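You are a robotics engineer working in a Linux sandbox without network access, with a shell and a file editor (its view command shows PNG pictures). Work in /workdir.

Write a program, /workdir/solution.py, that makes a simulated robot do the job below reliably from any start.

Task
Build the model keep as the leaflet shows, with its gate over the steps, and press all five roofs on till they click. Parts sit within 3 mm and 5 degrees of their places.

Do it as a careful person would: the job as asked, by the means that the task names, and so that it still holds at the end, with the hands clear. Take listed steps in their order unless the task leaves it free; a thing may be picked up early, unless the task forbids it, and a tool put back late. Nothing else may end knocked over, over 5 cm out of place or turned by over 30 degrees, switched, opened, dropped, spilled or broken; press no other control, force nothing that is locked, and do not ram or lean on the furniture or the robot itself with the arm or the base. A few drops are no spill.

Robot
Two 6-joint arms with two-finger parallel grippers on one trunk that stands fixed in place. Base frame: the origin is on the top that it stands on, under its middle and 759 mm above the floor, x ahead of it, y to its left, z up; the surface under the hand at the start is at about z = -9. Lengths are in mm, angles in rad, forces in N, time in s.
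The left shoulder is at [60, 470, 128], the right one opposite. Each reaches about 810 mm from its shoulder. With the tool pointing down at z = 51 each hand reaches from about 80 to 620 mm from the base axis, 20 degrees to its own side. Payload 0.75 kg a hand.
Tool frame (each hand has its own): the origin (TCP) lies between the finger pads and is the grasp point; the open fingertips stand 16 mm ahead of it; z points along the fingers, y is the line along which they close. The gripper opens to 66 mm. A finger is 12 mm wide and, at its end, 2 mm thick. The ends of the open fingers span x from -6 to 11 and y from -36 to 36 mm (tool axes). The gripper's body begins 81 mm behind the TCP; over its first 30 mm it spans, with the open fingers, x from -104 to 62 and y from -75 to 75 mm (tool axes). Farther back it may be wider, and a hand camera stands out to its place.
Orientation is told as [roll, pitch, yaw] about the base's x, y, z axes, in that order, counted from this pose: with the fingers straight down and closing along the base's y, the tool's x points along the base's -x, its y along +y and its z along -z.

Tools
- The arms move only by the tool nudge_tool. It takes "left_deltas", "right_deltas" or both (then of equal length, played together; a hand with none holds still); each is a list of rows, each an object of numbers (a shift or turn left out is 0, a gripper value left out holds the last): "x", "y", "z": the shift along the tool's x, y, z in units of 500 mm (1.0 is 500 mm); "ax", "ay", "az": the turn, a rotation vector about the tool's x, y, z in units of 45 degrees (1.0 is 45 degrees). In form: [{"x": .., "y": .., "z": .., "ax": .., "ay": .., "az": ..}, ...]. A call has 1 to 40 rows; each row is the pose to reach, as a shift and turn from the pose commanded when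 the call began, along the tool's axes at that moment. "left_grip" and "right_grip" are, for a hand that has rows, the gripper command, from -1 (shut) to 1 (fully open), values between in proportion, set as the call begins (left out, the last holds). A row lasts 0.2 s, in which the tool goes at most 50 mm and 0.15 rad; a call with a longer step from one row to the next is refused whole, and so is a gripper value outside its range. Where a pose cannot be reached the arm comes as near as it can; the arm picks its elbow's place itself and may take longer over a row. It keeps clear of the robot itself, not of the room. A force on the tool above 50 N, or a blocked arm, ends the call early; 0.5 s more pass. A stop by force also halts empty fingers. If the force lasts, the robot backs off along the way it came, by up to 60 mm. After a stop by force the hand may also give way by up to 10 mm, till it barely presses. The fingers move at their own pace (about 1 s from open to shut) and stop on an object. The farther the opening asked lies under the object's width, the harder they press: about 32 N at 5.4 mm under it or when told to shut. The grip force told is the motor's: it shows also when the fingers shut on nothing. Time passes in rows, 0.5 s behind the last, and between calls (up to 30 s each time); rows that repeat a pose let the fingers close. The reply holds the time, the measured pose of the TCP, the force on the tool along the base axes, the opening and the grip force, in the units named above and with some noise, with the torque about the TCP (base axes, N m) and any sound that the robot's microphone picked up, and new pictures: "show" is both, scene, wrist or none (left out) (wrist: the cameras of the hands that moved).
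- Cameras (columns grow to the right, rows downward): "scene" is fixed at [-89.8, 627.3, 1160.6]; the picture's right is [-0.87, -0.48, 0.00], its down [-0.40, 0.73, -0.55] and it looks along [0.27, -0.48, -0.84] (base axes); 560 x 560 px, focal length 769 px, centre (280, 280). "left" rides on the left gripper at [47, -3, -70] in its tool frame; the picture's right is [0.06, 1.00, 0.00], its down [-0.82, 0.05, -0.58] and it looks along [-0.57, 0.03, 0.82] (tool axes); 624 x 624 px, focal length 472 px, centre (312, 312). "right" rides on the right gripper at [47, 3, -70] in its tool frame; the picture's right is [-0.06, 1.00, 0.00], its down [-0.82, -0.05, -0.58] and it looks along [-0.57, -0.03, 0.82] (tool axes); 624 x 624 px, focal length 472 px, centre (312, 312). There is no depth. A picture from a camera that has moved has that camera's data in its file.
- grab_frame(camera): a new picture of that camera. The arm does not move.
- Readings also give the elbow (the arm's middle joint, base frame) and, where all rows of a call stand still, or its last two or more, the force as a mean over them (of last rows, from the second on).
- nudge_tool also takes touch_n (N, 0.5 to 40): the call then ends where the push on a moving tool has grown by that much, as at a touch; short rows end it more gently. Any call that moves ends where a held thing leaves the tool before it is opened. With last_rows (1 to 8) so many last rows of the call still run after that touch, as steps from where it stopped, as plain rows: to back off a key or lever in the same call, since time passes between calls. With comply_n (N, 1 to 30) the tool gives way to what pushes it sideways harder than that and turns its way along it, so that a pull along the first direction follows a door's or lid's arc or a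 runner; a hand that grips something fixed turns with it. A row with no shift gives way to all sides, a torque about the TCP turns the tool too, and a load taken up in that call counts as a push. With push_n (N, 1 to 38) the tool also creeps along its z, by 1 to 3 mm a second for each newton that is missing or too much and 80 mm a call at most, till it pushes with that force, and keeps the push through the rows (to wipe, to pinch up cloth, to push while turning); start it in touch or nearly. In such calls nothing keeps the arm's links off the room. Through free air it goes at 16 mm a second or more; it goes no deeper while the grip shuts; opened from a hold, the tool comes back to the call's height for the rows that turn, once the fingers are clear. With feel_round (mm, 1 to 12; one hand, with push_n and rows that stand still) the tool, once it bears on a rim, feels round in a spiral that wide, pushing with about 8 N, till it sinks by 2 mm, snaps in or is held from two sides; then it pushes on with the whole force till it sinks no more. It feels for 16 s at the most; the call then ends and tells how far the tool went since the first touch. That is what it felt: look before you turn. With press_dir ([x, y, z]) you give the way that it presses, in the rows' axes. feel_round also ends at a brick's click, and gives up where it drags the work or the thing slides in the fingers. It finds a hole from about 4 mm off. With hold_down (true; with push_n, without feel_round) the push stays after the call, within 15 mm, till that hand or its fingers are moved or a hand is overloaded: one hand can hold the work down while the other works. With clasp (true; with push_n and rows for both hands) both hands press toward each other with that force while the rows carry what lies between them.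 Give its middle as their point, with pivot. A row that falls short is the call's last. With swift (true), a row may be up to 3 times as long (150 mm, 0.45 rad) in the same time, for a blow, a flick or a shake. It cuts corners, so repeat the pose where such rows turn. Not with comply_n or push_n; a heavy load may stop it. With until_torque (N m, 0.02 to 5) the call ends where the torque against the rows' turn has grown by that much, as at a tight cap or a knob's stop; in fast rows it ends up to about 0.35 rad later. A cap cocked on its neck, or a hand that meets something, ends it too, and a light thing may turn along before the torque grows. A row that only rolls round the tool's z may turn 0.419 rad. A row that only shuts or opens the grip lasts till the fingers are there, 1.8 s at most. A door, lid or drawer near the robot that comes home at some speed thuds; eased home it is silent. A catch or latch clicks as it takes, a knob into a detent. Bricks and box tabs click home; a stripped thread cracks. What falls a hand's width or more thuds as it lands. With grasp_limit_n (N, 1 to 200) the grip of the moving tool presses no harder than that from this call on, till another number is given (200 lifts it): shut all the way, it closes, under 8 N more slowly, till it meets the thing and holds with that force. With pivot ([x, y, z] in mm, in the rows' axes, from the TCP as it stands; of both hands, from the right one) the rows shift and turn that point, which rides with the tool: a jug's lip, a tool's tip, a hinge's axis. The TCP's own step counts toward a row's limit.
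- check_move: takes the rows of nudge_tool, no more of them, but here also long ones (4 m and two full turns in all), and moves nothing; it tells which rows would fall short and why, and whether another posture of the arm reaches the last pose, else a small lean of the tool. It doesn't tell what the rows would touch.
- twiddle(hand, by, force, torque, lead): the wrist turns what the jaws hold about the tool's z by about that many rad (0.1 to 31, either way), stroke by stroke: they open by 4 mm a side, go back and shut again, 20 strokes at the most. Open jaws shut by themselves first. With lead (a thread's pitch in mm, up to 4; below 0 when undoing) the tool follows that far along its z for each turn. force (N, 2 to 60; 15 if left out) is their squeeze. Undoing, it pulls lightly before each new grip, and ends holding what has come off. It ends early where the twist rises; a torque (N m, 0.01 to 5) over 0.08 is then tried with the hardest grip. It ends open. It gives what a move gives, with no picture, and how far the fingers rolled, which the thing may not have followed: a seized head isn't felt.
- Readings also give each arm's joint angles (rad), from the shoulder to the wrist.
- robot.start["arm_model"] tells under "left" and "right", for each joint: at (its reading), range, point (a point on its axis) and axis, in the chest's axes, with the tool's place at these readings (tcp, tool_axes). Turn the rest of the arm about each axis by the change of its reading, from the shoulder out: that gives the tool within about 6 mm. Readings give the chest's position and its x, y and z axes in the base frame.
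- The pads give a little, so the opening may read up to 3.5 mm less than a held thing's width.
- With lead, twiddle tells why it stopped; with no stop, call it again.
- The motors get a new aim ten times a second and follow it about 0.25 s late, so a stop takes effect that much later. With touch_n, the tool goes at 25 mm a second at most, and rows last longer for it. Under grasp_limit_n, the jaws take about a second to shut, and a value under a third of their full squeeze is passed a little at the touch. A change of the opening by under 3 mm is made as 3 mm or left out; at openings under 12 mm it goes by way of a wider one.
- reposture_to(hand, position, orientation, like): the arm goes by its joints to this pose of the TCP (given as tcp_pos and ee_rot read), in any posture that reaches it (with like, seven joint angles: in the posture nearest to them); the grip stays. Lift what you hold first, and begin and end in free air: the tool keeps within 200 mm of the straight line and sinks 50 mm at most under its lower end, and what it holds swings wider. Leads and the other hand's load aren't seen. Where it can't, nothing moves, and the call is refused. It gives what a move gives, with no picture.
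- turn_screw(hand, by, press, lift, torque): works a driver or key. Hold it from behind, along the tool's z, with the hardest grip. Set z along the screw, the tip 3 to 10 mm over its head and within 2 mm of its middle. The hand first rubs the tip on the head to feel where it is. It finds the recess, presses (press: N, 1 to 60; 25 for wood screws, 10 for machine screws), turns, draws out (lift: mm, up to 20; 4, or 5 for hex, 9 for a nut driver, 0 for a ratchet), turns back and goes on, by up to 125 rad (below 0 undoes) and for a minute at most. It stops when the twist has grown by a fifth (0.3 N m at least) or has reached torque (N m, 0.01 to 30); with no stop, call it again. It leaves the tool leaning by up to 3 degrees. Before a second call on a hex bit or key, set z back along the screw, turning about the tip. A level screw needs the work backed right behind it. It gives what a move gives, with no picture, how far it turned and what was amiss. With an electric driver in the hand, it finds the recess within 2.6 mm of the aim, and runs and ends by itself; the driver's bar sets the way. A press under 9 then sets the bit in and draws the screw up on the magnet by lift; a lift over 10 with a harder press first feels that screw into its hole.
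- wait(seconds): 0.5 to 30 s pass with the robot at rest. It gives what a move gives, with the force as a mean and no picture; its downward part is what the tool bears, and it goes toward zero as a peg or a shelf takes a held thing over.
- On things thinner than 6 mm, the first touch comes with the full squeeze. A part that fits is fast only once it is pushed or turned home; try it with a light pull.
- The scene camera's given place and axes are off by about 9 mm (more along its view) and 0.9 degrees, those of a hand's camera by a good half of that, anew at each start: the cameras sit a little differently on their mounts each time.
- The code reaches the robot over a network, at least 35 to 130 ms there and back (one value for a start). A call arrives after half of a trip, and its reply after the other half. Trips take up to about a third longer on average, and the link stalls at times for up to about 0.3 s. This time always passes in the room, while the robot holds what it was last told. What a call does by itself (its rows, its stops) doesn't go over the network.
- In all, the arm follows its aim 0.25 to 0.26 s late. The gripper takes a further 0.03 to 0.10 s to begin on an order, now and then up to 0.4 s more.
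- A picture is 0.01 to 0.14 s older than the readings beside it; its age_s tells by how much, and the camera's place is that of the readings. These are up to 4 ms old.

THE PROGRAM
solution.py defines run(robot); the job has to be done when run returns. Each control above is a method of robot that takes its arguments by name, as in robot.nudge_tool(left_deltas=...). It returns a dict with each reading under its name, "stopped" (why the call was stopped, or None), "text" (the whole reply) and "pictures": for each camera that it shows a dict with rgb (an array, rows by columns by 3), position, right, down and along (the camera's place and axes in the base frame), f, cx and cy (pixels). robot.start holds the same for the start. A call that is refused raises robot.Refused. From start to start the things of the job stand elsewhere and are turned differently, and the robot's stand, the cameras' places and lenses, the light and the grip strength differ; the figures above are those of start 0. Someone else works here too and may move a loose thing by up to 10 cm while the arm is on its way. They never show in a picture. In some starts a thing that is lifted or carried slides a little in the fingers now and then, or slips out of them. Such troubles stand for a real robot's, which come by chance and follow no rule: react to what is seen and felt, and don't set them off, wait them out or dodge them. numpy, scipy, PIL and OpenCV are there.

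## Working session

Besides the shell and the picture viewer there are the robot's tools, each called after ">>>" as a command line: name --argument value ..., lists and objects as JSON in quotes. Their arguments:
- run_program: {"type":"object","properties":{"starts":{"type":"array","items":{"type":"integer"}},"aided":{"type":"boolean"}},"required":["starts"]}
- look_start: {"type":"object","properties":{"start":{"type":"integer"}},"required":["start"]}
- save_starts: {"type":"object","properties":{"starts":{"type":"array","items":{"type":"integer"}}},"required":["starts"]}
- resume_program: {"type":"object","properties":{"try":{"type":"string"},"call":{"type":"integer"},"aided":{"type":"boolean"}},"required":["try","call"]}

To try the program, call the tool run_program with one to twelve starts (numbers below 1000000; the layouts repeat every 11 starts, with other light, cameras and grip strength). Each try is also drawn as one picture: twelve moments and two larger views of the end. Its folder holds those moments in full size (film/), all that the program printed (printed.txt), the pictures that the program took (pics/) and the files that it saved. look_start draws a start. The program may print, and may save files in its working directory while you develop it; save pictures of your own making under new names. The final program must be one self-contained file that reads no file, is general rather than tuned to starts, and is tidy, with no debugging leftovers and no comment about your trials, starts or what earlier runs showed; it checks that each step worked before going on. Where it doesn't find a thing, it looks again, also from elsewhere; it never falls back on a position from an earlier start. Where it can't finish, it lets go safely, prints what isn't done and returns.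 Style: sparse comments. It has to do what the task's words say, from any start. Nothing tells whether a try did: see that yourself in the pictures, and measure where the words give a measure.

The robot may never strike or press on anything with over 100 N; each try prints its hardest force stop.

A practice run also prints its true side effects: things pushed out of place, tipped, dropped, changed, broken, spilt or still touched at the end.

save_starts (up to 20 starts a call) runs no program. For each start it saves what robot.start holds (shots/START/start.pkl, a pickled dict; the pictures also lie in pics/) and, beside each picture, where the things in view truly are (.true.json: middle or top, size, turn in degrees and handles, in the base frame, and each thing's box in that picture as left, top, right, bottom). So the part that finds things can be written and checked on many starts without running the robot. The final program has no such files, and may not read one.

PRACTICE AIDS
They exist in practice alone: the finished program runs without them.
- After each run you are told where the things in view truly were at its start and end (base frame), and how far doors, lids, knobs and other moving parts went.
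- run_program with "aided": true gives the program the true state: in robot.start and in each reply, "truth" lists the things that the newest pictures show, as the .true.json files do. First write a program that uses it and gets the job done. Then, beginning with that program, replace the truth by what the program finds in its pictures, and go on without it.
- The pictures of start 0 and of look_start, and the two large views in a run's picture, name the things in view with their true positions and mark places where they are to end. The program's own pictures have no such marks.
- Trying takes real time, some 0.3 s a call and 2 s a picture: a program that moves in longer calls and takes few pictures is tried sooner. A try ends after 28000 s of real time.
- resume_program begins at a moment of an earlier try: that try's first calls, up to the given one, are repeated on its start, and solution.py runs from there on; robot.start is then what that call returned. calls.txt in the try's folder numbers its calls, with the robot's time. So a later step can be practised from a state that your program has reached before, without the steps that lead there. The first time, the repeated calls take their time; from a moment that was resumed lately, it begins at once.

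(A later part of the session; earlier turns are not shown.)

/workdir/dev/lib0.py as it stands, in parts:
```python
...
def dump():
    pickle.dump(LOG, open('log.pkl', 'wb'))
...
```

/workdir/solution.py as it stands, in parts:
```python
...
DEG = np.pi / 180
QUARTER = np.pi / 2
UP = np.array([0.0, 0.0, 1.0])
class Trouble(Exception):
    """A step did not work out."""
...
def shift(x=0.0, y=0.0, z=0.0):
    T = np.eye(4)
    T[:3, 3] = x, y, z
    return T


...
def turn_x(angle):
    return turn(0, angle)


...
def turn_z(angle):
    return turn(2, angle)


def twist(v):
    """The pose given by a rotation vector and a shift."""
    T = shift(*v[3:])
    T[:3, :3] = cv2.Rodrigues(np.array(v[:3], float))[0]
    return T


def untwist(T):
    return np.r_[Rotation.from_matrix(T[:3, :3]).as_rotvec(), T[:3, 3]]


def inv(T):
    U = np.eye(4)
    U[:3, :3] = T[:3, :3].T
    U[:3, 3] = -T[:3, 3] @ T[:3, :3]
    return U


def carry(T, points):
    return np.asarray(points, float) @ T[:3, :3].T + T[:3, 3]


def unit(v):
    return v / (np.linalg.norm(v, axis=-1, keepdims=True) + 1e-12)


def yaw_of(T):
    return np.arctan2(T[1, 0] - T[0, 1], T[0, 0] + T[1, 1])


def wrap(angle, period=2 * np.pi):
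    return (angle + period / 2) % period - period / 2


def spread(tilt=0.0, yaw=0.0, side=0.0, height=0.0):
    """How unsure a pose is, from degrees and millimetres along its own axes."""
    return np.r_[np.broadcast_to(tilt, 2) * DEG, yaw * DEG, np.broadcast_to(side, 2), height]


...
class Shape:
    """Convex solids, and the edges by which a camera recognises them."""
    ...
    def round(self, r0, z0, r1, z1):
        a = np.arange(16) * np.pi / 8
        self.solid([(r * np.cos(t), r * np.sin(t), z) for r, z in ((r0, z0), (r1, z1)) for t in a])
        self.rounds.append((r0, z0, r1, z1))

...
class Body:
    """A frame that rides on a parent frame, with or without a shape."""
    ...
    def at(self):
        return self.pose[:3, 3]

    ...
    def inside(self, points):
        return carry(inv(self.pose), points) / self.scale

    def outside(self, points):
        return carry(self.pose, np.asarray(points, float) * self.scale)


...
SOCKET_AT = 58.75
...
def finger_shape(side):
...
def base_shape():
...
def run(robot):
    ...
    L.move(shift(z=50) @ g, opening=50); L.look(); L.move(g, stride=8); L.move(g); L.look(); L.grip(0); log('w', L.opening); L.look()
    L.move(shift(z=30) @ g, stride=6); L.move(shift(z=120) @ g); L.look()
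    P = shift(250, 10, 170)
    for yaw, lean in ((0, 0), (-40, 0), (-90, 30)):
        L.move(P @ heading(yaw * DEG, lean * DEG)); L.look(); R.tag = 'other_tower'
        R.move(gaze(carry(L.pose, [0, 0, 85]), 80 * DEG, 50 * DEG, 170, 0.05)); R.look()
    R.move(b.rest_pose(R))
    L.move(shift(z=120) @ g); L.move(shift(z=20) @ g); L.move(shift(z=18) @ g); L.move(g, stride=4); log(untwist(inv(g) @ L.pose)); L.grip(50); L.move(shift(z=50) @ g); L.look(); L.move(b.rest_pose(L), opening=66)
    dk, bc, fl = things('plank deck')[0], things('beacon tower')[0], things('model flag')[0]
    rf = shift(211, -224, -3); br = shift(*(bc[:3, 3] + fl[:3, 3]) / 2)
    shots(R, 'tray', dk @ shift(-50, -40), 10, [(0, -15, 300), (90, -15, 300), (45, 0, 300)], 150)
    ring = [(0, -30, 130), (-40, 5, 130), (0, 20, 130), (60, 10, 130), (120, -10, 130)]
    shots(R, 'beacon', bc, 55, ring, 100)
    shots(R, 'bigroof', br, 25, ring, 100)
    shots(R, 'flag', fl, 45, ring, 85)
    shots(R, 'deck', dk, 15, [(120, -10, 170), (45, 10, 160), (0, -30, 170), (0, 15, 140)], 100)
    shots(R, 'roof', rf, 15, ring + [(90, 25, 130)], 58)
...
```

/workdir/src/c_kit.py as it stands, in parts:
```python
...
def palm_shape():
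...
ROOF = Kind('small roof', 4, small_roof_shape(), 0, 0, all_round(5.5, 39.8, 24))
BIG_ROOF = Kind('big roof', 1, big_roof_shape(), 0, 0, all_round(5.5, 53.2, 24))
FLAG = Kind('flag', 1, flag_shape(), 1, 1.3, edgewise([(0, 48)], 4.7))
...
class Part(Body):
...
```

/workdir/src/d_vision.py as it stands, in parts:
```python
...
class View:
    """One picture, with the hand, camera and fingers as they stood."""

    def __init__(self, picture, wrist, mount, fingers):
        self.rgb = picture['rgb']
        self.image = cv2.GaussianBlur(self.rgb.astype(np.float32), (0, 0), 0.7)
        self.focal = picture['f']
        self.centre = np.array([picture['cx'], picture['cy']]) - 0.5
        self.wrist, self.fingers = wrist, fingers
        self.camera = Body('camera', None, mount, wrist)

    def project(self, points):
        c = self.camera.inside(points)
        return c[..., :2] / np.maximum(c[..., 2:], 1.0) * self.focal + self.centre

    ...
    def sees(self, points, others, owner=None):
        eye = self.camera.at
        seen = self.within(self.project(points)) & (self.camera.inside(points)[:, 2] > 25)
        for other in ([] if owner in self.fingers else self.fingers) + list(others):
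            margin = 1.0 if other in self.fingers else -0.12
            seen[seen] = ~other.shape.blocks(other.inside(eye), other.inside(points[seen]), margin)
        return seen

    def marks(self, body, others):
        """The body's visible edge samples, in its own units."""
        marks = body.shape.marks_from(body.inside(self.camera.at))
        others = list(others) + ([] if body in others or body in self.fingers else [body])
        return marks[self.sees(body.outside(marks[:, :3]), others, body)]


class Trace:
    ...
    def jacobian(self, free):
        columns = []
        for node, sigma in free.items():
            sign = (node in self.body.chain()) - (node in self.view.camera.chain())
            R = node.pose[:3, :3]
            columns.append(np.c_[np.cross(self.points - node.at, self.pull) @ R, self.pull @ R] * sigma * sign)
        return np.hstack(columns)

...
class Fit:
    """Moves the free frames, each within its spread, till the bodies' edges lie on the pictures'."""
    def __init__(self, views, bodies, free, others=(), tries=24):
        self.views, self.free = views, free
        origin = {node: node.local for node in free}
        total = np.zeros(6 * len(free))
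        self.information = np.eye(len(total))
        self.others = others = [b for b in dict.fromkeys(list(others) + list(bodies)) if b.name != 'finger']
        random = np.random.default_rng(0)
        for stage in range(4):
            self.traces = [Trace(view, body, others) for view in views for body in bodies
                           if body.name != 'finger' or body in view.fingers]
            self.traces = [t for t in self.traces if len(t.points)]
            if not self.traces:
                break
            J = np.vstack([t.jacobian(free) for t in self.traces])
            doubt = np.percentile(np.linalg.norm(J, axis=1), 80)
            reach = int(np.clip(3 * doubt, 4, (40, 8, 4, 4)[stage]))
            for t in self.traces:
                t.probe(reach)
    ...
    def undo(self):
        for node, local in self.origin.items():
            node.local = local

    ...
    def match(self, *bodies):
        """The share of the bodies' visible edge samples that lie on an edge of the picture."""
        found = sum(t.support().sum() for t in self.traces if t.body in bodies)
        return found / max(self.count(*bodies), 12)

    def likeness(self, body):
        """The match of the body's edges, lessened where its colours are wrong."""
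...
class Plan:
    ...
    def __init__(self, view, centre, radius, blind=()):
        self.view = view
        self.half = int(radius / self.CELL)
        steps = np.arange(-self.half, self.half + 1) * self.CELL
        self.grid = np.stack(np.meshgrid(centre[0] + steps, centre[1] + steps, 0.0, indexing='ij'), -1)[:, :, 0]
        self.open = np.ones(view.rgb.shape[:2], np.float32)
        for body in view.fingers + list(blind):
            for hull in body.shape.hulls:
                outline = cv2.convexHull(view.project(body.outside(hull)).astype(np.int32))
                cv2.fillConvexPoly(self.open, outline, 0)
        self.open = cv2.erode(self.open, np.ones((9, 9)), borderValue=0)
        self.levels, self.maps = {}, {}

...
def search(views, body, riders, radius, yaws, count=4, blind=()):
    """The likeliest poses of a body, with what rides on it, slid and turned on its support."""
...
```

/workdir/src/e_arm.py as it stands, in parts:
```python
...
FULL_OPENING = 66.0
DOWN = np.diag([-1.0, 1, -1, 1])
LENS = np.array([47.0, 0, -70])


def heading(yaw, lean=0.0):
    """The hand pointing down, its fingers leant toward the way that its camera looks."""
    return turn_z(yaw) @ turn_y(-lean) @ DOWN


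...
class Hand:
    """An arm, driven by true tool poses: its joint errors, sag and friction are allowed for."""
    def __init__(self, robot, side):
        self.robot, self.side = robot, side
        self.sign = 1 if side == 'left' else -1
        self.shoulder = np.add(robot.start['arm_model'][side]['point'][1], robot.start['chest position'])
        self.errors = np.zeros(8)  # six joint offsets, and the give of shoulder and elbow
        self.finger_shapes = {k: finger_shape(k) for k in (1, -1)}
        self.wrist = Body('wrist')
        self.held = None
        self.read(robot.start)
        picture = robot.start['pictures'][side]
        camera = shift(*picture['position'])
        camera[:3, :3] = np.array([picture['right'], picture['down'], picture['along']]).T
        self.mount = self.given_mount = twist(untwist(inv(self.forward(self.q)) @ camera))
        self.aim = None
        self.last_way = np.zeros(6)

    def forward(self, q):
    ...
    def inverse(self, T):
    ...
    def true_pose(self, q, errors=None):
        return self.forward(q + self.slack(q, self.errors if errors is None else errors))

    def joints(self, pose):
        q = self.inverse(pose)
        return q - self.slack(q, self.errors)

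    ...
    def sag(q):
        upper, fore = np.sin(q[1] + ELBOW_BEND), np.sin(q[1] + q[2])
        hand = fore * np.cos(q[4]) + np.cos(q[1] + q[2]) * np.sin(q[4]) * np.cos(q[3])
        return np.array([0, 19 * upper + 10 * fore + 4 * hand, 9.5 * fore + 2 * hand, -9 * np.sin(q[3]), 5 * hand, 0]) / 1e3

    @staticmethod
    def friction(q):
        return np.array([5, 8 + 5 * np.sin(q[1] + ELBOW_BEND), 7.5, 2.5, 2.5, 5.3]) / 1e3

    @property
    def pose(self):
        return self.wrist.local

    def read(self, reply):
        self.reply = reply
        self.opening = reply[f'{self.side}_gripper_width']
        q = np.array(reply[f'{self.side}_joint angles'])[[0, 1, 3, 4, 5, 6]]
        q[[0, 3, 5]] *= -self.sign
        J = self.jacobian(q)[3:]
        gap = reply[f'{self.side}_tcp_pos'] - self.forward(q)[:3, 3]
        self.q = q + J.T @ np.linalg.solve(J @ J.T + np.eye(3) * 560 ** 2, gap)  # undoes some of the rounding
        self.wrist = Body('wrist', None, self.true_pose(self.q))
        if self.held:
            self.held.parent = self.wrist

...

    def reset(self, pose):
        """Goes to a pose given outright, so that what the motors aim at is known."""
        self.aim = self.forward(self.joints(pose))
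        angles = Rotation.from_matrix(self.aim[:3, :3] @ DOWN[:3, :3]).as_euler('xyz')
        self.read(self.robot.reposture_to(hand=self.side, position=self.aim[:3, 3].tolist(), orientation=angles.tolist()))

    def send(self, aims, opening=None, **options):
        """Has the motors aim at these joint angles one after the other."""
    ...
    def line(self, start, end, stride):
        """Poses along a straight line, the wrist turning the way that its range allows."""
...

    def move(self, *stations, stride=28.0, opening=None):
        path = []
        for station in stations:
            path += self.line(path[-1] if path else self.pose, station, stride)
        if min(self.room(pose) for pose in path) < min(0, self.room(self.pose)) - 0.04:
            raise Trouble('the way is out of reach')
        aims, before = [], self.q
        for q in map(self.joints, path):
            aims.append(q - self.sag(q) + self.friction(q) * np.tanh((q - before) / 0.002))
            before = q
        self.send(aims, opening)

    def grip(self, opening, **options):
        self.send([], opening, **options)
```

```bash
cd /workdir && python3 - <<'E'
s=open('src/d_vision.py').read()
s=s.replace('''    """One picture, with the hand, camera and fingers as they stood."""

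    def __init__(self, picture, wrist, mount, fingers):
        self.rgb = picture['rgb']''','''    """One picture, with the camera and the hands' solids as they stood."""

    def __init__(self, picture, wrist, mount, blinds):
        self.picture, self.rgb = picture, picture['rgb']''')
s=s.replace("self.wrist, self.fingers = wrist, fingers","self.wrist, self.blinds = wrist, blinds")
s=s.replace('''        for other in ([] if owner in self.fingers else self.fingers) + list(others):
            margin = 1.0 if other in self.fingers else -0.12
''','''        for other in ([] if owner in self.blinds else self.blinds) + list(others):
            if not seen.any():
                break
            margin = 1.0 if other in self.blinds else -0.12
''')
s=s.replace("body in self.fingers","body in self.blinds").replace("body in view.fingers]","body in view.blinds]")
s=s.replace('''        for body in view.fingers + list(blind):
            for hull in body.shape.hulls:
                outline = cv2.convexHull(view.project(body.outside(hull)).astype(np.int32))
                cv2.fillConvexPoly(self.open, outline, 0)
''','''        for body in view.blinds + list(blind):
            for hull in map(body.outside, body.shape.hulls):
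                if view.camera.inside(hull)[:, 2].min() > 5:
                    cv2.fillConvexPoly(self.open, cv2.convexHull(view.project(hull).astype(np.int32)), 0)
''')
open('src/d_vision.py','w').write(s)

s=open('src/e_arm.py').read()
s=s.replace("LENS = np.array([47.0, 0, -70])\n","LENS = np.array([47.0, 0, -70])\nPAD = np.array([3.3, 0, 14.0])\nFINGERS, PALM = {k: finger_shape(k) for k in (1, -1)}, palm_shape()\n")
s=s.replace('''        self.finger_shapes = {k: finger_shape(k) for k in (1, -1)}
        self.wrist = Body('wrist')
        self.held = None
''','''        self.pinch = Body('pinch')
        self.held = self.other = None
''').replace("        self.last_way = np.zeros(6)\n","")
s=s.replace('''    @property
    def pose(self):
        return self.wrist.local

''','')
a=s.index("        self.wrist = Body('wrist', None, self.true_pose"); b=s.index("    def reset(")
s=s[:a]+'''        self.pose = self.true_pose(self.q)
        self.wrist = self.pinch.parent = Body('wrist', None, self.pose)

    def solids(self, wrist=None):
        wrist = wrist or self.wrist
        fingers = [Body('finger', shape, shift(y=k * self.opening / 2), wrist) for k, shape in FINGERS.items()]
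        return fingers + [Body('palm', PALM, None, wrist)]

    def cloud(self, opening):
        return np.vstack([shape.cloud + [0, k * opening / 2, 0] for k, shape in FINGERS.items()] + [PALM.cloud])

    def look(self):
        picture = self.robot.grab_frame(camera=self.side)['pictures'][self.side]
        self.wrist.local = self.pose
        return View(picture, self.wrist, self.mount, self.solids()[:2] + self.other.solids())

'''+s[b:]
a=s.index("    def move(self")
s=s[:a]+'''    def move(self, *stations, stride=28.0, opening=None):
        aims, pose, before = [], self.pose, self.q
        for station in stations:
            aims += aims[-1:]
            for pose in self.line(pose, station, stride):
                if self.room(pose) < min(0, self.room(self.pose)) - 0.04:
                    raise Trouble('the way is out of reach')
                q = self.joints(pose)
                aims.append(q - self.sag(q) + self.friction(q) * np.tanh((q - before) / 0.002))
                before = q
        self.send(aims, opening)

    def settle(self, pose, stride=6.0, within=1.0):
        for _ in range(4):
            self.move(pose, stride=stride)
            if np.linalg.norm((self.pose - pose)[:3, 3] * [1, 1, 0.7]) < within:
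                break

    def grip(self, opening, **options):
        self.send([], opening, **options)


'''
open('src/e_arm.py','w').write(s)
E
cat > src/f_cal.py <<'E'
# ---------------------------------------------------------------- calibration

# Where each hand looks at the base from: heading, lean, roll (degrees) and distance.
VIEWPOINTS = [(55, -15, 0, 300), (0, -15, 0, 250), (-40, 0, -12, 230), (10, 20, 0, 220), (60, 30, 0, 260),
              (60, -20, 0, 190), (100, 10, -10, 220), (150, -10, 10, 230), (60, 0, 15, 200)]


def gaze(point, yaw, lean, distance, low=0.3):
    """The tool pose whose camera has the point at that distance, clear of the fingers."""
    T = heading(yaw, lean)
    off_axis = 35 * DEG - low
    T[:3, 3] = point - T[:3, :3] @ (LENS + distance * np.array([-np.sin(off_axis), 0, np.cos(off_axis)]))
    return T


def rest_pose(hand):
    return shift(260, 300 * hand.sign, 215) @ heading(-0.5 * hand.sign)


def within_reach(hand, pose):
    for _ in range(60):
        if hand.room(pose) > 0.1:
            break
        pose = shift(*6 * unit((rest_pose(hand) - pose)[:3, 3])) @ pose
    return pose


def measure_mount(hand, views):
    """The camera's pose on the hand and its covariance, from the fingers in the pictures."""
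    mount = Body('mount', None, hand.given_mount)
    views = [View(view.picture, mount, np.eye(4), [Body('finger', f.shape, f.local) for f in view.blinds[:2]])
             for view in views]
    fingers = [finger for view in views for finger in view.blinds]
    best = (-1,)
    for dx, dy in itertools.product((0, 7, -7), repeat=2):
        mount.local = hand.given_mount @ shift(dx, dy)
        fit = Fit(views, fingers, {mount: spread(0.5, 0.5, 4, 4)})
        if fit.match(*fingers) > best[0]:
            best = fit.match(*fingers), mount.local, fit.covariance(mount)
        if best[0] > 0.9:
            break
    return best[1:]


def sight_base(view, base, radius, turn_by):
    """The base's pose and its covariance as one picture shows it, or None."""
    start, best = base.local, (0.6,)
    for _, pose in search([view], base, [], radius, np.arange(-turn_by, turn_by + 1, 2) * DEG, 2):
        base.local = pose
        fit = Fit([view], [base], {base: spread(2, 1.5, 3, 7)})
        if fit.match(base) > best[0] and fit.count(base) > 150:
            best = fit.match(base), base.local, fit.covariance(base)
        if best[0] > 0.75:
            break
    base.local = start
    return best[1:] or None


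def adjust(hands, base, sightings, mounts):
    """Finds joint errors, camera mounts, the kit's scale and the base's pose; returns each sighting's miss.

    A sighting is (hand, joint angles, the base's pose in the camera in kit units, its covariance).
    """
    arm_doubt = np.r_[0.02, 0.01, 0.02, 0.035, 0.035, 0.035, 0.004, 0.004, spread(0.5, 0.5, 5, 5)]
    floor = np.diag(spread(0.06, 0.04, 0.25, 0.25) ** 2)
    whiten = [np.linalg.cholesky(np.linalg.inv(s[3] + floor)).T for s in sightings]

    def unpack(x):
        values = x[5:].reshape(2, -1) * arm_doubt
        arms = {hand: (v[:8], hand.given_mount @ twist(v[8:])) for hand, v in zip(hands, values)}
        return shift(*x[:3]) @ turn_z(x[3] / 100), x[4] / 100, arms

    def misses(x):
        place, scale, arms = unpack(x)
        rows = []
        for (hand, q, seen, _), W in zip(sightings, whiten):
            seen = seen.copy()
            seen[:3, 3] *= scale
            rows.append(W @ untwist(inv(place) @ hand.true_pose(q, arms[hand][0]) @ arms[hand][1] @ seen))
        for hand, (mount, covariance) in mounts.items():
            W = np.linalg.cholesky(np.linalg.inv(covariance + np.diag(spread(0.1, 0.1, 0.2, 0.3) ** 2))).T
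            rows.append(W @ untwist(inv(mount) @ arms[hand][1]))
        return np.concatenate(rows + [x[5:], [(x[4] - 104) / 5]])

    guess = np.r_[base.at, yaw_of(base.pose) * 100, base.scale * 100, np.zeros(28)]
    result = least_squares(misses, guess, loss='soft_l1', f_scale=2, max_nfev=15)
    base.local, base.scale, arms = unpack(result.x)
    for hand in hands:
        hand.errors, hand.mount = arms[hand]
        hand.read(hand.reply)
    return np.linalg.norm(result.fun[:6 * len(sightings)].reshape(-1, 6), axis=1)


def calibrate(hands, base):
    """Has both hands look at the base from all round; returns each sighting's miss."""
    sightings, mounts, misses = [], {}, np.zeros(0)
    for hand in hands:
        views = []
        for yaw, lean, roll, distance in VIEWPOINTS:
            pose = (shift(*base.at) @ turn_z(-hand.sign * yaw * DEG) @ turn_x(-hand.sign * roll * DEG)
                    @ gaze(np.zeros(3), 0, lean * DEG, distance, 0.2))
            hand.move(within_reach(hand, pose), opening=25 if len(views) == 1 else FULL_OPENING)
            view = hand.look()
            views.append(view)
            if len(views) == 3:
                mounts[hand] = measure_mount(hand, views)
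            seen = sightings and sight_base(view, base, 25, 6) or sight_base(view, base, 130, 50)
            if seen:
                base.local = shift(*seen[0][:3, 3]) @ turn_z(yaw_of(seen[0]))
                relative = inv(view.camera.pose) @ seen[0]
                relative[:3, 3] /= base.scale
                sightings.append((hand, hand.q, relative, seen[1]))
                misses = adjust(hands, base, sightings, mounts)
        hand.move(rest_pose(hand))
    return misses


E
rm src/f_job.py
cat > src/g_job.py <<'E'
# ---------------------------------------------------------------- the job

SLOP = spread(0.12, 0.1, 0.6, 0.6)  # of a calibrated hand's pose
LEANS = np.arange(-40, 61, 5) * DEG
LIFTS = (0, 20, 45, 75, 110, 150, 200)


@dataclass(eq=False)
class Place:
    """Where a part belongs on its host; entry is how far above that it begins to engage."""
    name: str
    kind: Kind
    host: Body
    local: np.ndarray
    entry: float
    part: Part = None

    def poses(self):
        count = self.kind.turns or 24
        return [self.host.pose @ self.local @ turn_z(2 * np.pi * k / count) for k in range(count)]

    def nearest(self, pose):
        """Of the ways in which a part fits here, the one turned least from this pose."""
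        home = self.host.pose @ self.local
        yaw = yaw_of(inv(home) @ pose)
        return home @ turn_z(yaw - wrap(yaw, 2 * np.pi / self.kind.turns) if self.kind.turns else yaw)


@dataclass(eq=False)
class Transfer:
    """One way to take a part and bring it to a pose; tool is the hand's pose in the part's frame."""
    cost: float
    hand: Hand
    part: Part
    tool: np.ndarray
    width: float
    end: np.ndarray


class Builder:
    def __init__(self, robot):
        self.robot = robot
        self.left, self.right = self.hands = Hand(robot, 'left'), Hand(robot, 'right')
        self.left.other, self.right.other = self.right, self.left
        self.base = Body('base', base_shape(), shift(290, -30, 15), scale=1.04)
        self.loose, self.built, self.fixed = [], [], []

    @property
    def scale(self):
        return self.base.scale

    @property
    def floor(self):
        return self.base.at[2] - TRAY_DEPTH * self.scale

    @property
    def things(self):
        return [self.base] + self.built + self.loose

    # ------------------------------------------------------------ moving about

    def clearance(self, points, bodies, limit):
        gap = limit
        low, high = points.min(0) - limit, points.max(0) + limit
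        for body in bodies:
            corners = body.corners
            if (corners.max(0) > low).all() and (corners.min(0) < high).all():
                gap = body.distance(points, gap)
        return gap

    def travel(self, hand, goal, opening=None):
        """Takes the hand, with what it holds, to the goal over whatever is in the way."""
        cloud = hand.cloud(max(hand.opening, opening or 0))
        if hand.held:
            cloud = np.vstack([cloud, hand.wrist.inside(hand.held.outside(hand.held.shape.cloud))])
        bodies = [b for b in self.things + self.fixed + hand.other.solids() if b is not hand.held]
        best = (4, None)
        for up, down in sorted(itertools.product(LIFTS, repeat=2), key=sum):
            first, second = shift(z=up) @ hand.pose, shift(z=down) @ goal
            gap = 18
            for pose in [first, second] + hand.line(first, second, 15):
                points = carry(pose, cloud)
                gap = min(self.clearance(points, bodies, gap), points[:, 2].min() - self.floor - 12)
                if gap <= best[0] or hand.room(pose) < min(0, hand.room(hand.pose)):
                    break
            else:
                best = gap, [first] * (up > 0) + [second] * (down > 0) + [goal]
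                if gap > 17:
                    break
        if best[1] is None:
            raise Trouble('there is no free way for the hand')
        hand.move(*best[1], opening=opening)

    def watch(self, hand, point, poses):
        """Has the hand look at the point, clear of the poses that the other hand will take."""
        bodies = self.things + self.fixed + [b for T in poses for b in hand.other.solids(Body('wrist', None, T))]
        options = itertools.product((235, 265, 300, 340), (80, 60, 100), (25, 35, 15))
        for distance, yaw, lean in options:
            pose = gaze(point, -hand.sign * yaw * DEG, lean * DEG, distance, 0.1)
            if hand.room(pose) > 0.1 and self.clearance(carry(pose, hand.cloud(FULL_OPENING)), bodies, 40) > 35:
                break
        else:
            pose = rest_pose(hand)
        self.travel(hand, pose, FULL_OPENING)

    # ------------------------------------------------------------ finding things

    def overlaps(self, part, others):
        return self.clearance(part.outside(part.shape.cloud), others, 0) < -2

    def find(self, views, kinds, centre, radius):
        """Adds the parts of these kinds that the views show to the loose ones."""
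        found = []
        for kind in kinds:
            size = np.hypot(*kind.shape.corners[:, :2].T).max()
            yaws = np.arange(-np.pi / kind.turns, np.pi / kind.turns, 3 / size) if kind.turns else [0]
            model = Part(kind, shift(*centre[:2], self.floor + kind.foot * self.scale), self.scale)
            for _, pose in search(views, model, [], radius, yaws, kind.count + 4):
                part = Part(kind, pose, self.scale)
                fit = Fit(views, [part], {part: self.doubt(part)}, self.things, tries=8)
                if fit.likeness(part) > 0.6 and fit.count(part) > 80:
                    found.append((fit.likeness(part), part))
        for _, part in sorted(found, key=lambda pair: -pair[0]):
            if self.missing(part.kind) and not self.overlaps(part, self.things):
                self.loose.append(part)

    def missing(self, kind):
        return kind.count - sum(part.kind is kind for part in self.loose + self.built)

    @staticmethod
    def doubt(part):
        return spread(2 if part.kind is FLAG else 0.4, 2 if part.kind.turns else 0, 2, 0.7)

    def survey(self):
        for hand in self.hands:
            centre = np.r_[self.base.at[:2] + [45, 285 * hand.sign], self.floor]
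            views = []
            for yaw, lean in ((0, -15), (45, -5), (90, -15)):
                hand.move(within_reach(hand, gaze(centre, -hand.sign * yaw * DEG, lean * DEG, 330, 0.15)))
                views.append(hand.look())
            self.find(views, [kind for kind in KINDS if self.missing(kind)], centre, 200)

    def look_at_keep(self):
        """Takes a picture with each hand, and brings the keep's and the hands' poses into line with them."""
        views = [hand.look() for hand in self.hands]
        keep = [self.base] + self.built
        free = {self.base: spread(0, 0.7, 1.5, 0.1), **{view.wrist: SLOP for view in views}}
        fit = Fit(views, keep, free, self.things)
        if fit.match(*keep) < 0.55:
            fit.undo()
            start = self.base.local
            held = [hand.held for hand in self.hands if hand.held]
            for _, pose in search(views, self.base, self.built, 110, np.arange(-30, 31, 2) * DEG, 3, held):
                self.base.local = pose
                fit = Fit(views, keep, free, self.things)
                if fit.match(*keep) > 0.5:
                    break
                fit.undo()
            else:
                self.base.local = start
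                raise Trouble('the keep is not to be seen')
        return views

    def measure_held(self, hand, views):
        part, best = hand.held, (0.5, None)
        yaw = 1 if part.kind.turns else 0.2
        for doubt, tries in ((spread((1, 2.5), yaw, (1.5, 0.7), 1.5), 24), (spread((3, 10), 3 * yaw, (5, 1), 5), 100)):
            fit = Fit(views, [part], {hand.pinch: doubt}, self.things, tries)
            if fit.likeness(part) > best[0]:
                best = fit.likeness(part) + 0.02, hand.pinch.local
            fit.undo()
            if best[0] > 0.8:
                break
        if best[1] is None:
            raise Trouble(f'the {part.name} is not to be seen in the hand')
        hand.pinch.local = best[1]

    def aim_at(self, hand, place):
        """The hand's pose at which what it holds would sit in the place."""
        views = self.look_at_keep()
        self.measure_held(hand, views)
        free = {hand.pinch: spread(0.7, 0.7, 0.7, 0.7), **{view.wrist: SLOP for view in views}}
        if place.host is not self.base:
            free[place.host] = spread(0.2, 0.5, 0.4, 0.2)
        Fit(views, [hand.held, self.base] + self.built, free, self.things, tries=2)
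        return hand.pose @ inv(hand.wrist.pose) @ place.nearest(hand.held.pose) @ inv(hand.held.pose) @ hand.wrist.pose

    # ------------------------------------------------------------ planning

    def plan(self, parts, ends, rise, hands=None):
        """The easiest way to bring one of the parts to one of the poses from that far above, or None."""
        known = {}

        def strain(hand, pose, height):
            key = hand, height, pose.round(2).tobytes()
            if key not in known:
                room = min(hand.room(pose), hand.room(shift(z=height) @ pose))
                known[key] = np.inf if room < 0.1 else 3 * max(0, 0.35 - room) + 0.15 * hand.joints(pose)[5] ** 2
            return known[key]

        options = []
        for hand, part, lean in itertools.product(hands or self.hands, parts, LEANS):
            for point, yaw, width in part.kind.pinches:
                tool = shift(*np.multiply(point, self.scale)) @ heading(yaw, lean) @ shift(*-PAD)
                cost = strain(hand, part.pose @ tool, 70) + abs(lean) * (1.5 if lean > 0 else 3) + abs(point[1]) / 40
                if cost < np.inf and (part.pose @ tool)[2, 2] < -0.45:
                    options += [Transfer(cost + strain(hand, end @ tool, rise), hand, part, tool, width * self.scale, end)
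                                for end in ends]
        best = None
        for option in sorted(options, key=lambda o: o.cost):
            if option.cost >= (best.cost if best else np.inf):
                break
            for pose in (option.part.pose, option.end):
                key = option.part, (pose @ option.tool).round(2).tobytes()
                if key not in known:
                    known[key] = self.grip_room(option, pose)
                option.cost += np.inf if known[key] < 2 else (10 - known[key]) / 12
            if option.cost < (best.cost if best else np.inf):
                best = option
        return best

    def grip_room(self, transfer, pose):
        """The gap between the open hand, about the part at this pose, and all else."""
        part = Part(transfer.part.kind, pose, self.scale)
        points = carry(pose @ transfer.tool, transfer.hand.cloud(min(transfer.width + 12, FULL_OPENING)))
        if part.distance(points, 1) < 1 or points[:, 2].min() < part.corners[:, 2].min() + 1:
            return 0
        bodies = [b for b in self.things + self.fixed if b is not transfer.part]
        return self.clearance(points, bodies, 10)

    # ------------------------------------------------------------ handling

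    def take(self, transfer):
        hand, part, tool = transfer.hand, transfer.part, transfer.tool
        for _ in range(3):
            grasp = part.pose @ tool
            rise = part.corners[:, 2].max() - carry(grasp, PAD)[2] + 10
            self.travel(hand, shift(*unit(grasp[:3, 0] * [1, 1, 0]) * 25 + UP * (rise + 20)) @ grasp, FULL_OPENING)
            fit = Fit([hand.look()], [part], {part: self.doubt(part)}, self.things)
            if fit.likeness(part) < 0.6:
                self.loose.remove(part)
                raise Trouble(f'the {part.name} is not where it was')
            if np.linalg.norm((part.pose @ tool - grasp)[:3, 3]) < 5:
                break
        grasp = part.pose @ tool
        hand.move(shift(z=rise) @ grasp, stride=12, opening=min(transfer.width + 14, FULL_OPENING))
        hand.settle(grasp, within=1.2)
        held = inv(hand.pose) @ part.pose
        hand.grip(0)
        if not -4.5 < hand.opening - transfer.width < 2:
            hand.grip(transfer.width + 14)
            hand.move(shift(z=rise + 20) @ grasp)
            raise Trouble(f'the fingers missed the {part.name}')
        miss = untwist(shift(*-PAD) @ held @ tool @ shift(*PAD))
        hand.pinch.local = shift(*PAD) @ twist(miss * [0, 1, 0, 1, 0, 1])  # the pads square and centre it
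        hand.held, part.parent, part.local = part, hand.pinch, shift(*-PAD) @ inv(tool)
        hand.move(shift(z=32) @ grasp, stride=6)

    def lower(self, hand, goal, entry):
        """Lets the held part down into its place; returns how far above it the part has come to rest."""
        hand.settle(shift(z=entry + 3) @ goal, within=0.8)
        height = entry + 3
        while height > -3:
            before = (hand.pose - goal)[2, 3]
            height = max(min(height, before) - (10 if before > entry - 10 else 16), -4)
            hand.move(shift(z=height) @ goal, stride=3 if before > entry - 10 else 5)
            now = (hand.pose - goal)[2, 3]
            if now > max(height + 4.5, 1.5):
                for dx, dy in ((1.5, 0), (-1.5, 0), (0, 1.5), (0, -1.5)):
                    hand.move(shift(z=height) @ shift(*(turn_z(yaw_of(self.base.pose)) @ [dx, dy, 0, 0])[:3]) @ goal)
                    now = (hand.pose - goal)[2, 3]
                    if now < max(height + 4, 1.5):
                        break
                else:
                    break
        return now

    def press(self, hand, goal):
        for force in (6, 12, 18, 24, 30, 36):
            q = hand.joints(goal)
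            hand.send([q - hand.sag(q) + hand.jacobian(q)[5] * -force / np.array([150, 230, 230, 110, 110, 50]) / 1e3] * 2)
            if 'click' in hand.reply['text']:
                break
        clicked = 'click' in hand.reply['text']
        hand.move(shift(z=-1) @ hand.pose)
        return clicked

    def release(self, hand):
        part = hand.held
        part.put(part.pose)
        hand.held = None
        hand.grip(min(hand.opening + 12, FULL_OPENING))
        rise = part.corners[:, 2].max() - carry(hand.pose, PAD)[2] + 22
        hand.move(shift(z=rise) @ hand.pose, stride=10)

    def put(self, transfer, place):
        hand, part = transfer.hand, transfer.part
        self.travel(hand, shift(z=place.entry + 14) @ transfer.end @ transfer.tool)
        for _ in range(4):
            goal = self.aim_at(hand, place)
            left = self.lower(hand, goal, place.entry)
            if left < 1.5 or part.kind in (ROOF, BIG_ROOF) and left < place.entry - 1.5:
                break
            hand.move(shift(z=place.entry + 10) @ goal, stride=6)
        else:
            raise Trouble(f'the {part.name} does not go in')
        if part.kind in (ROOF, BIG_ROOF) and place.entry:
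            self.press(hand, goal)
        self.release(hand)
        home = place.nearest(part.pose)
        part.put(home, place.host)
        views = self.look_at_keep()
        home = part.pose
        fit = Fit(views, [part], {part: spread(1.5, 2 if part.kind.turns else 0, 1.2, 2)}, self.things)
        off = untwist(inv(home) @ part.pose)
        if fit.likeness(part) < 0.55:
            self.loose.remove(part)
            raise Trouble(f'the {part.name} is gone')
        if place.entry and (np.linalg.norm(off[3:]) > 2 or np.linalg.norm(off[:3]) > 4 * DEG):
            raise Trouble(f'the {part.name} does not sit right')
        if place.entry:
            part.put(home @ twist(off * [0, 0, 0.7, 0.5, 0.5, 0]), place.host)
            self.loose.remove(part)
            self.built.append(part)
            place.part = part

    def carry_out(self, transfer, place):
        end = transfer.end @ transfer.tool
        start = transfer.part.pose @ transfer.tool
        point = np.r_[(transfer.end[:2, 3] + self.base.at[:2]) / 2, transfer.end[2, 3] + place.entry + 15]
        self.watch(transfer.hand.other, point, [start, shift(z=70) @ start, end, shift(z=place.entry + 45) @ end])
        self.take(transfer)
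        self.put(transfer, place)

    def fill(self, place):
        kind = place.kind
        if not any(part.kind is kind for part in self.loose):
            self.survey()
        parts = [part for part in self.loose if part.kind is kind]
        transfer = self.plan(parts, place.poses(), max(place.entry + 20, 50))
        if transfer and transfer.cost < 2:
            return self.carry_out(transfer, place)
        best = (transfer.cost, transfer, place) if transfer else (np.inf,)
        height = (WALL_HEIGHT + COLLAR_HEIGHT) * any(part.kind is DECK for part in self.built)
        for yaw in (0, QUARTER, QUARTER / 2, -QUARTER / 2):
            bench = Place('bench', kind, self.base, shift(z=(height + kind.foot) * self.scale) @ turn_z(yaw), 0)
            stand_in = Part(kind, bench.poses()[0], self.scale)
            if self.overlaps(stand_in, self.built):
                continue
            first = self.plan(parts, bench.poses(), max(115 - height, 50))
            second = first and self.plan([stand_in], place.poses(), max(place.entry + 20, 50))
            if second and first.cost + second.cost + 1 < best[0]:
                best = first.cost + second.cost + 1, first, bench
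        if best[0] == np.inf:
            raise Trouble(f'no {kind.name} can be brought there')
        self.carry_out(*best[1:])

    def places(self):
        """The leaflet's steps; a later place may lie on the part that fills an earlier one."""
        def place(name, kind, host, at, entry, yaw=0.0):
            return Place(name, kind, host, shift(*np.multiply(at, self.scale)) @ turn_z(yaw), entry * self.scale)

        corners = {'back right': (1, -1), 'front right': (-1, -1), 'back left': (1, 1), 'front left': (-1, 1)}
        sides = {'right': (0, -1), 'back': (1, 0), 'left': (0, 1), 'front': (-1, 0)}
        towers = {name: place(f'{name} tower', TOWER, self.base, (x * SOCKET_AT, y * SOCKET_AT, 0), TOWER_PEG)
                  for name, (x, y) in corners.items()}
        yield from towers.values()
        for name, (x, y) in sides.items():
            yield place(f'{name} wall', GATE if x < 0 else WALL, self.base, (x * SOCKET_AT, y * SOCKET_AT, 0),
                        TOWER_HEIGHT, y * QUARTER)
        deck = place('deck', DECK, self.base, (0, 0, WALL_HEIGHT), TOWER_HEIGHT - WALL_HEIGHT)
        yield deck
        z = WALL_HEIGHT + DECK_HEIGHT
        for name, (x, y) in sides.items():
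            yield place(f'{name} battlement', BATTLEMENT, self.base, (x * SOCKET_AT, y * SOCKET_AT, z),
                        TOWER_HEIGHT - z, y * QUARTER)
        beacon = place('beacon tower', BEACON, deck.part, (0, 0, COLLAR_HEIGHT), BEACON_PEG)
        yield beacon
        for name, tower in reversed(towers.items()):
            yield place(f'{name} roof', ROOF, tower.part, (0, 0, TOWER_HEIGHT), STUD_HEIGHT)
        big_roof = place('big roof', BIG_ROOF, beacon.part, (0, 0, BEACON_HEIGHT), STUD_HEIGHT)
        yield big_roof
        yield place('flag', FLAG, big_roof.part, (0, 0, FERRULE_HEIGHT - FLAG_DEPTH), FLAG_DEPTH,
                    yaw_of(inv(big_roof.part.pose) @ self.base.pose))

    def build(self):
        for hand in self.hands:
            hand.reset(rest_pose(hand))
        calibrate(self.hands, self.base)
        pole = Shape()
        pole.round(50, 0, 50, 900)
        self.fixed.append(Body('pole', pole))
        self.survey()
        for place in self.places():
            troubles = 0
            while not place.part:
                try:
                    self.fill(place)
                except Trouble as trouble:
                    print(place.name, trouble)
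                    troubles += 1
                    if troubles > 2 or any(hand.held for hand in self.hands):
                        raise


def run(robot):
    builder = Builder(robot)
    builder.build()
    for hand in builder.hands:
        builder.travel(hand, rest_pose(hand), FULL_OPENING)
E
cat > dev/hook.py <<'E'


# ==== dev hooks
import pickle, time, traceback, sys
np.set_printoptions(suppress=True, linewidth=200, precision=1)
_LOG = open('dev.txt', 'w'); _N = [0]; _T0 = time.time(); _B = []; _TAG = ['']
def log(*a): print(f'[{_N[0]}]', *a, file=_LOG, flush=True)
def _d(T): return untwist(T) / [DEG, DEG, DEG, 1, 1, 1]
class _Robot:
    def __init__(s, r): s.r = r; s.start = r.start; s.Refused = r.Refused
    def __getattr__(s, n):
        f = getattr(s.r, n)
        def g(**k):
            _N[0] += 1; o = f(**k); s.last = o
            for l in o.get('text', '').split('\n'):
                if not l.startswith(('time', 'left_', 'right_', 'chest', 'left joints', 'right joints', 'taken')) and l: log('  TEXT', l[:250])
            return o
        return g
def _state(b):
    bodies = b.things
    return dict(scale=b.scale, arms={h.side: (h.errors, h.mount, h.given_mount, h.aim, h.pose, h.opening, h.pinch.local) for h in b.hands},
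                things=[(t.name, t.pose, 'built' if t in b.built else next((h.side for h in b.hands if h.held is t), 'loose'), bodies.index(t.parent) if t.parent in bodies else -1) for t in bodies])
_look = Hand.look
def _dlook(s):
    v = _look(s); v.n = _N[0]
    pickle.dump(dict(n=v.n, side=s.side, q=s.q, wrist=s.wrist.local, mount=s.mount, opening=s.opening, truth=s.robot.last.get('truth'), tag=_TAG[0] + ' ' + sys._getframe(2).f_code.co_name, state=_state(_B[0])), open('views.pkl', 'ab'))
    return v
Hand.look = _dlook
_send = Hand.send
def _dsend(s, aims, opening=None, **k):
    q0 = s.q; who = [sys._getframe(i).f_code.co_name for i in (1, 2, 3)]
    try: _send(s, aims, opening, **k)
    finally:
        r = s.reply
        pickle.dump(dict(n=_N[0], side=s.side, q0=q0, aims=np.array(aims[-4:]), aim=s.inverse(s.aim), q=s.q, F=r[s.side + '_wrist_force'], M=r[s.side + '_ft_torque'], w=s.opening, who=who, held=s.held and s.held.name), open('moves.pkl', 'ab'))
        if getattr(s, 'goal', None) is not None: log('    ', who[0] if who[0] != 'move' else who[1], 'aim', (s.true_pose(aims[-1] + s.sag(aims[-1])) - s.goal)[:3, 3] @ _B[0].base.pose[:3, :3] if aims else '', 'at', (s.pose - s.goal)[:3, 3] @ _B[0].base.pose[:3, :3], 'F', np.array(r[s.side + '_wrist_force']), 'w', s.opening)
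Hand.send = _dsend
_init = Builder.__init__
def _dinit(s, robot):
    _B.append(s); _init(s, _Robot(robot))
Builder.__init__ = _dinit
_fit = Fit.__init__
def _dfit(s, views, bodies, free, *a, **k):
    _fit(s, views, bodies, free, *a, **k); who = sys._getframe(1).f_code.co_name
    if who not in ('find', 'measure_mount', 'sight_base'):
        log('  fit', who, bodies[0].name, s.count(*bodies), 'match %.2f' % s.match(*bodies), 'like %.2f' % s.likeness(bodies[0]), *[f'{n.name} {_d(inv(o) @ n.local)}' for n, o in s.origin.items()])
Fit.__init__ = _dfit
def _wrap(name, before=None, after=None):
    f = getattr(Builder, name, None)
    if f is None: return
    def g(s, *a, **k):
        if before: before(s, *a)
        try: o = f(s, *a, **k)
        except Trouble as t:
            if not hasattr(t, 'told'): t.told = 1; log('TROUBLE', name, t)
            raise
        finally:
            if name in ('lower', 'press'): a[0].goal = None
        if after: after(s, o, *a)
        return o
    setattr(Builder, name, g)
def _co(s, t, p):
    _TAG[0] = p.name; T = t.end @ t.tool
    log('==', p.name, t.hand.side, t.part.name, t.part.at, 'cost %.2f' % t.cost, 'lean %.0f' % (np.arcsin(-t.tool[2, 0]) / DEG), 'pinch', carry(t.tool, PAD), 'q', t.hand.joints(T), 'room %.2f' % t.hand.room(T), 't %.0f cpu %.0f' % (time.time() - _T0, time.process_time()))
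    pickle.dump((_N[0], p.name, _state(s)), open('states.pkl', 'ab'))
_wrap('carry_out', _co)
_wrap('take', None, lambda s, o, t: log('  took w', t.hand.opening, 'of %.1f' % t.width, _d(shift(*-PAD) @ t.hand.pinch.local), t.hand.reply[t.hand.side + '_grip_force']))
for _n in ('lower', 'press'): _wrap(_n, lambda s, h, goal, *a: setattr(h, 'goal', goal), lambda s, o, *a, _n=_n: log('  ' + _n, '->', o))
for _n in ('fill', 'put', 'travel'): _wrap(_n)
_wrap('find', None, lambda s, o, *a: log('found', [(p.name, p.at.round().tolist(), round(yaw_of(p.pose) / DEG)) for p in s.loose], 'missing', {k.name: s.missing(k) for k in KINDS if s.missing(k)}))
_cal = calibrate
def calibrate(hands, base):
    m = _cal(hands, base); log('cal', len(m), m, base.at, '%.1f %.4f' % (yaw_of(base.pose) / DEG, base.scale)); return m
_run = run
def run(robot):
    try: _run(robot)
    except Exception:
        log(traceback.format_exc()); print(traceback.format_exc()[-300:])
    log('END built', len(_B[0].built), 't %.0f cpu %.0f' % (time.time() - _T0, time.process_time())); print('built', len(_B[0].built))
E
cat > mk.sh <<'E'
cd /workdir; cat src/*.py dev/hook.py $@ > solution.py; python3 -m py_compile solution.py
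E
sh mk.sh; cd /tmp && OMP_NUM_THREADS=1 python3 -c "
exec(open('/workdir/dev/tools.py').read())
print(len(PALM.cloud),len(FINGERS[1].cloud),[(k.name,len(k.shape.cloud),len(k.shape.marks)) for k in KINDS])"
```

```text
416 433 [('corner tower', 528, 579), ('window wall', 140, 404), ('gate wall', 148, 394), ('battlement', 116, 328), ('plank deck', 196, 568), ('beacon tower', 256, 447), ('big roof', 248, 222), ('small roof', 156, 138), ('flag', 116, 78)]
```

>>> run_program --starts '[5,3,0]' --aided true

```text
start 5: the program ran to its end; ended at 221 s after 141 calls; force stops 0; side effects: none; picture: runs/008_start5/film.png
truly, at the start (base frame, mm): keep base middle [240.0, -32.0, 3.0], turned -100.0 degrees; corner tower middle [435.0, 337.0, 52.0], turned -92.0 degrees; corner tower middle [433.0, 271.0, 52.0], turned -92.0 degrees; corner tower middle [431.0, 204.0, 52.0], turned -92.0 degrees; corner tower middle [430.0, 138.0, 52.0], turned -92.0 degrees; gate wall middle [320.0, 305.0, 26.0], turned -92.0 degrees; battlement middle [270.0, 306.0, 8.0], turned -92.0 degrees; window wall middle [317.0, 176.0, 26.0], turned -92.0 degrees; battlement middle [266.0, 177.0, 8.0], turned -92.0 degrees; window wall middle [370.0, 303.0, 26.0], turned -92.0 degrees; battlement middle [221.0, 307.0, 8.0], turned -92.0 degrees; window wall middle [367.0, 175.0, 26.0], turned -92.0 degrees; battlement middle [218.0, 179.0, 8.0], turned -92.0 degrees; plank deck middle [368.0, -283.0, 7.0], turned -91.0 degrees; beacon tower middle [410.0, -418.0, 36.0], turned -91.0 degrees; model flag middle [267.0, -429.0, 31.0], turned -91.0 degrees
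truly, at the end (base frame, mm): keep base middle [240.0, -33.0, 3.0], turned -100.0 degrees; corner tower middle [176.0, -85.0, 55.0], turned 170.0 degrees; corner tower middle [321.0, 16.0, 55.0], turned 170.0 degrees; corner tower middle [198.0, 38.0, 55.0], turned 170.0 degrees; corner tower middle [300.0, -107.0, 55.0], turned -100.0 degrees; gate wall middle [320.0, 305.0, 26.0], turned -92.0 degrees; battlement middle [269.0, 306.0, 8.0], turned -92.0 degrees; window wall middle [316.0, 177.0, 26.0], turned -91.0 degrees; battlement middle [266.0, 177.0, 8.0], turned -92.0 degrees; window wall middle [370.0, 304.0, 26.0], turned -92.0 degrees; battlement middle [221.0, 307.0, 8.0], turned -92.0 degrees; window wall middle [367.0, 175.0, 26.0], turned -92.0 degrees; battlement middle [218.0, 179.0, 8.0], turned -92.0 degrees; plank deck middle [368.0, -283.0, 7.0], turned -91.0 degrees; beacon tower middle [410.0, -418.0, 36.0], turned -91.0 degrees; small roof middle [211.0, -224.0, 16.0], turned -91.0 degrees
right wall stopped in row 6 (left hand): the held thing left the tool; the commanded pose is now the measured one
_send(s, aims, opening, **k)
         ~~~~~^^^^^^^^^^^^^^^^^^^^^^^
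  File "solution.py", line 933, in send
    raise Trouble(self.reply['stopped'] or 'a pose was out of reach')
<run_path>.Trouble: stopped in row 6 (left hand): the held thing left the tool; the commanded pose is now the measured one

built 4

start 3: the program ran to its end; ended at 162 s after 95 calls; force stops 0; side effects: keep tower3 is still touched; picture: runs/008_start3/film.png
truly, at the start (base frame, mm): keep base middle [302.0, -9.0, 6.0], turned -60.0 degrees; corner tower middle [389.0, 394.0, 52.0], turned -81.0 degrees; corner tower middle [399.0, 333.0, 52.0], turned -81.0 degrees; corner tower middle [409.0, 272.0, 52.0], turned -81.0 degrees; corner tower middle [419.0, 211.0, 52.0], turned -81.0 degrees; gate wall middle [290.0, 345.0, 28.0], turned -81.0 degrees; battlement middle [244.0, 337.0, 11.0], turned -81.0 degrees; window wall middle [309.0, 226.0, 28.0], turned -81.0 degrees; battlement middle [263.0, 219.0, 11.0], turned -81.0 degrees; window wall middle [336.0, 352.0, 28.0], turned -81.0 degrees; battlement middle [200.0, 330.0, 11.0], turned -81.0 degrees; window wall middle [355.0, 234.0, 28.0], turned -81.0 degrees; battlement middle [219.0, 212.0, 11.0], turned -81.0 degrees; plank deck middle [395.0, -224.0, 10.0], turned -77.0 degrees; beacon tower middle [463.0, -336.0, 37.0], turned -77.0 degrees; small roof middle [240.0, -207.0, 18.0], turned -77.0 degrees
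truly, at the end (base frame, mm): keep base middle [304.0, -7.0, 6.0], turned -60.0 degrees; corner tower middle [390.0, -24.0, 55.0], turned -150.0 degrees; corner tower middle [399.0, 333.0, 52.0], turned -81.0 degrees; corner tower middle [409.0, 272.0, 52.0], turned -81.0 degrees; corner tower middle [292.0, -80.0, 56.0], turned -60.0 degrees; gate wall middle [290.0, 344.0, 28.0], turned -81.0 degrees; window wall middle [309.0, 226.0, 28.0], turned -81.0 degrees; window wall middle [336.0, 352.0, 28.0], turned -81.0 degrees; window wall middle [355.0, 234.0, 28.0], turned -81.0 degrees; battlement middle [218.0, 212.0, 11.0], turned -81.0 degrees; plank deck middle [395.0, -224.0, 10.0], turned -77.0 degrees; beacon tower middle [463.0, -336.0, 37.0], turned -77.0 degrees; model flag middle [337.0, -378.0, 32.0], turned -77.0 degrees; small roof middle [240.0, -207.0, 18.0], turned -77.0 degrees; small roof middle [254.0, -269.0, 18.0], turned -77.0 degrees; small roof middle [268.0, -331.0, 18.0], turned -77.0 degrees
back left tower there is no free way for the hand
back left tower there is no free way for the hand
back left tower there is no free way for the hand
^^^^^^^^^^^^^^^^^^^^^^^^^^^^^^^^^^^^^^^^^^^^^^^^^^^^^^^
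  File "solution.py", line 1550, in g
    try: o = f(s, *a, **k)
             ~^^^^^^^^^^^^
  File "solution.py", line 1178, in travel
    raise Trouble('there is no free way for the hand')
<run_path>.Trouble: there is no free way for the hand

built 2

start 0: the program ran to its end; ended at 26 s after 18 calls; force stops 0; side effects: none; picture: runs/008_start0/film.png
truly, at the start (base frame, mm): keep base middle [278.0, -55.0, 1.0], turned -98.0 degrees; corner tower middle [467.0, 325.0, 47.0], turned -93.0 degrees; corner tower middle [464.0, 262.0, 47.0], turned -93.0 degrees; corner tower middle [461.0, 200.0, 47.0], turned -93.0 degrees; corner tower middle [458.0, 138.0, 47.0], turned -93.0 degrees; gate wall middle [359.0, 297.0, 23.0], turned -93.0 degrees; battlement middle [311.0, 299.0, 6.0], turned -93.0 degrees; window wall middle [353.0, 176.0, 23.0], turned -93.0 degrees; battlement middle [305.0, 178.0, 6.0], turned -93.0 degrees; window wall middle [406.0, 295.0, 23.0], turned -93.0 degrees; battlement middle [266.0, 301.0, 6.0], turned -93.0 degrees; window wall middle [400.0, 174.0, 23.0], turned -93.0 degrees; plank deck middle [369.0, -282.0, 5.0], turned -95.0 degrees; beacon tower middle [399.0, -411.0, 32.0], turned -95.0 degrees; model flag middle [264.0, -412.0, 27.0], turned -95.0 degrees; small roof middle [225.0, -217.0, 13.0], turned -95.0 degrees
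truly, at the end (base frame, mm): keep base middle [278.0, -55.0, 1.0], turned -98.0 degrees; corner tower middle [467.0, 325.0, 47.0], turned -93.0 degrees; corner tower middle [464.0, 262.0, 47.0], turned -93.0 degrees; corner tower middle [461.0, 200.0, 47.0], turned -93.0 degrees; corner tower middle [458.0, 138.0, 47.0], turned -93.0 degrees; gate wall middle [359.0, 297.0, 23.0], turned -93.0 degrees; battlement middle [311.0, 299.0, 6.0], turned -93.0 degrees; window wall middle [353.0, 176.0, 23.0], turned -93.0 degrees; battlement middle [305.0, 178.0, 6.0], turned -93.0 degrees; window wall middle [406.0, 295.0, 23.0], turned -93.0 degrees; battlement middle [266.0, 301.0, 6.0], turned -93.0 degrees; window wall middle [400.0, 174.0, 23.0], turned -93.0 degrees; battlement middle [260.0, 181.0, 6.0], turned -93.0 degrees; plank deck middle [369.0, -282.0, 5.0], turned -95.0 degrees; beacon tower middle [399.0, -411.0, 32.0], turned -95.0 degrees; model flag middle [264.0, -412.0, 27.0], turned -95.0 degrees
d.move(within_reach(hand, pose), opening=25 if len(views) == 1 else FULL_OPENING)
    ~~~~~~~~~^^^^^^^^^^^^^^^^^^^^^^^^^^^^^^^^^^^^^^^^^^^^^^^^^^^^^^^^^^^^^^^^^^^^^^^^^^^
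  File "solution.py", line 955, in move
    raise Trouble('the way is out of reach')
<run_path>.Trouble: the way is out of reach

built 0
```

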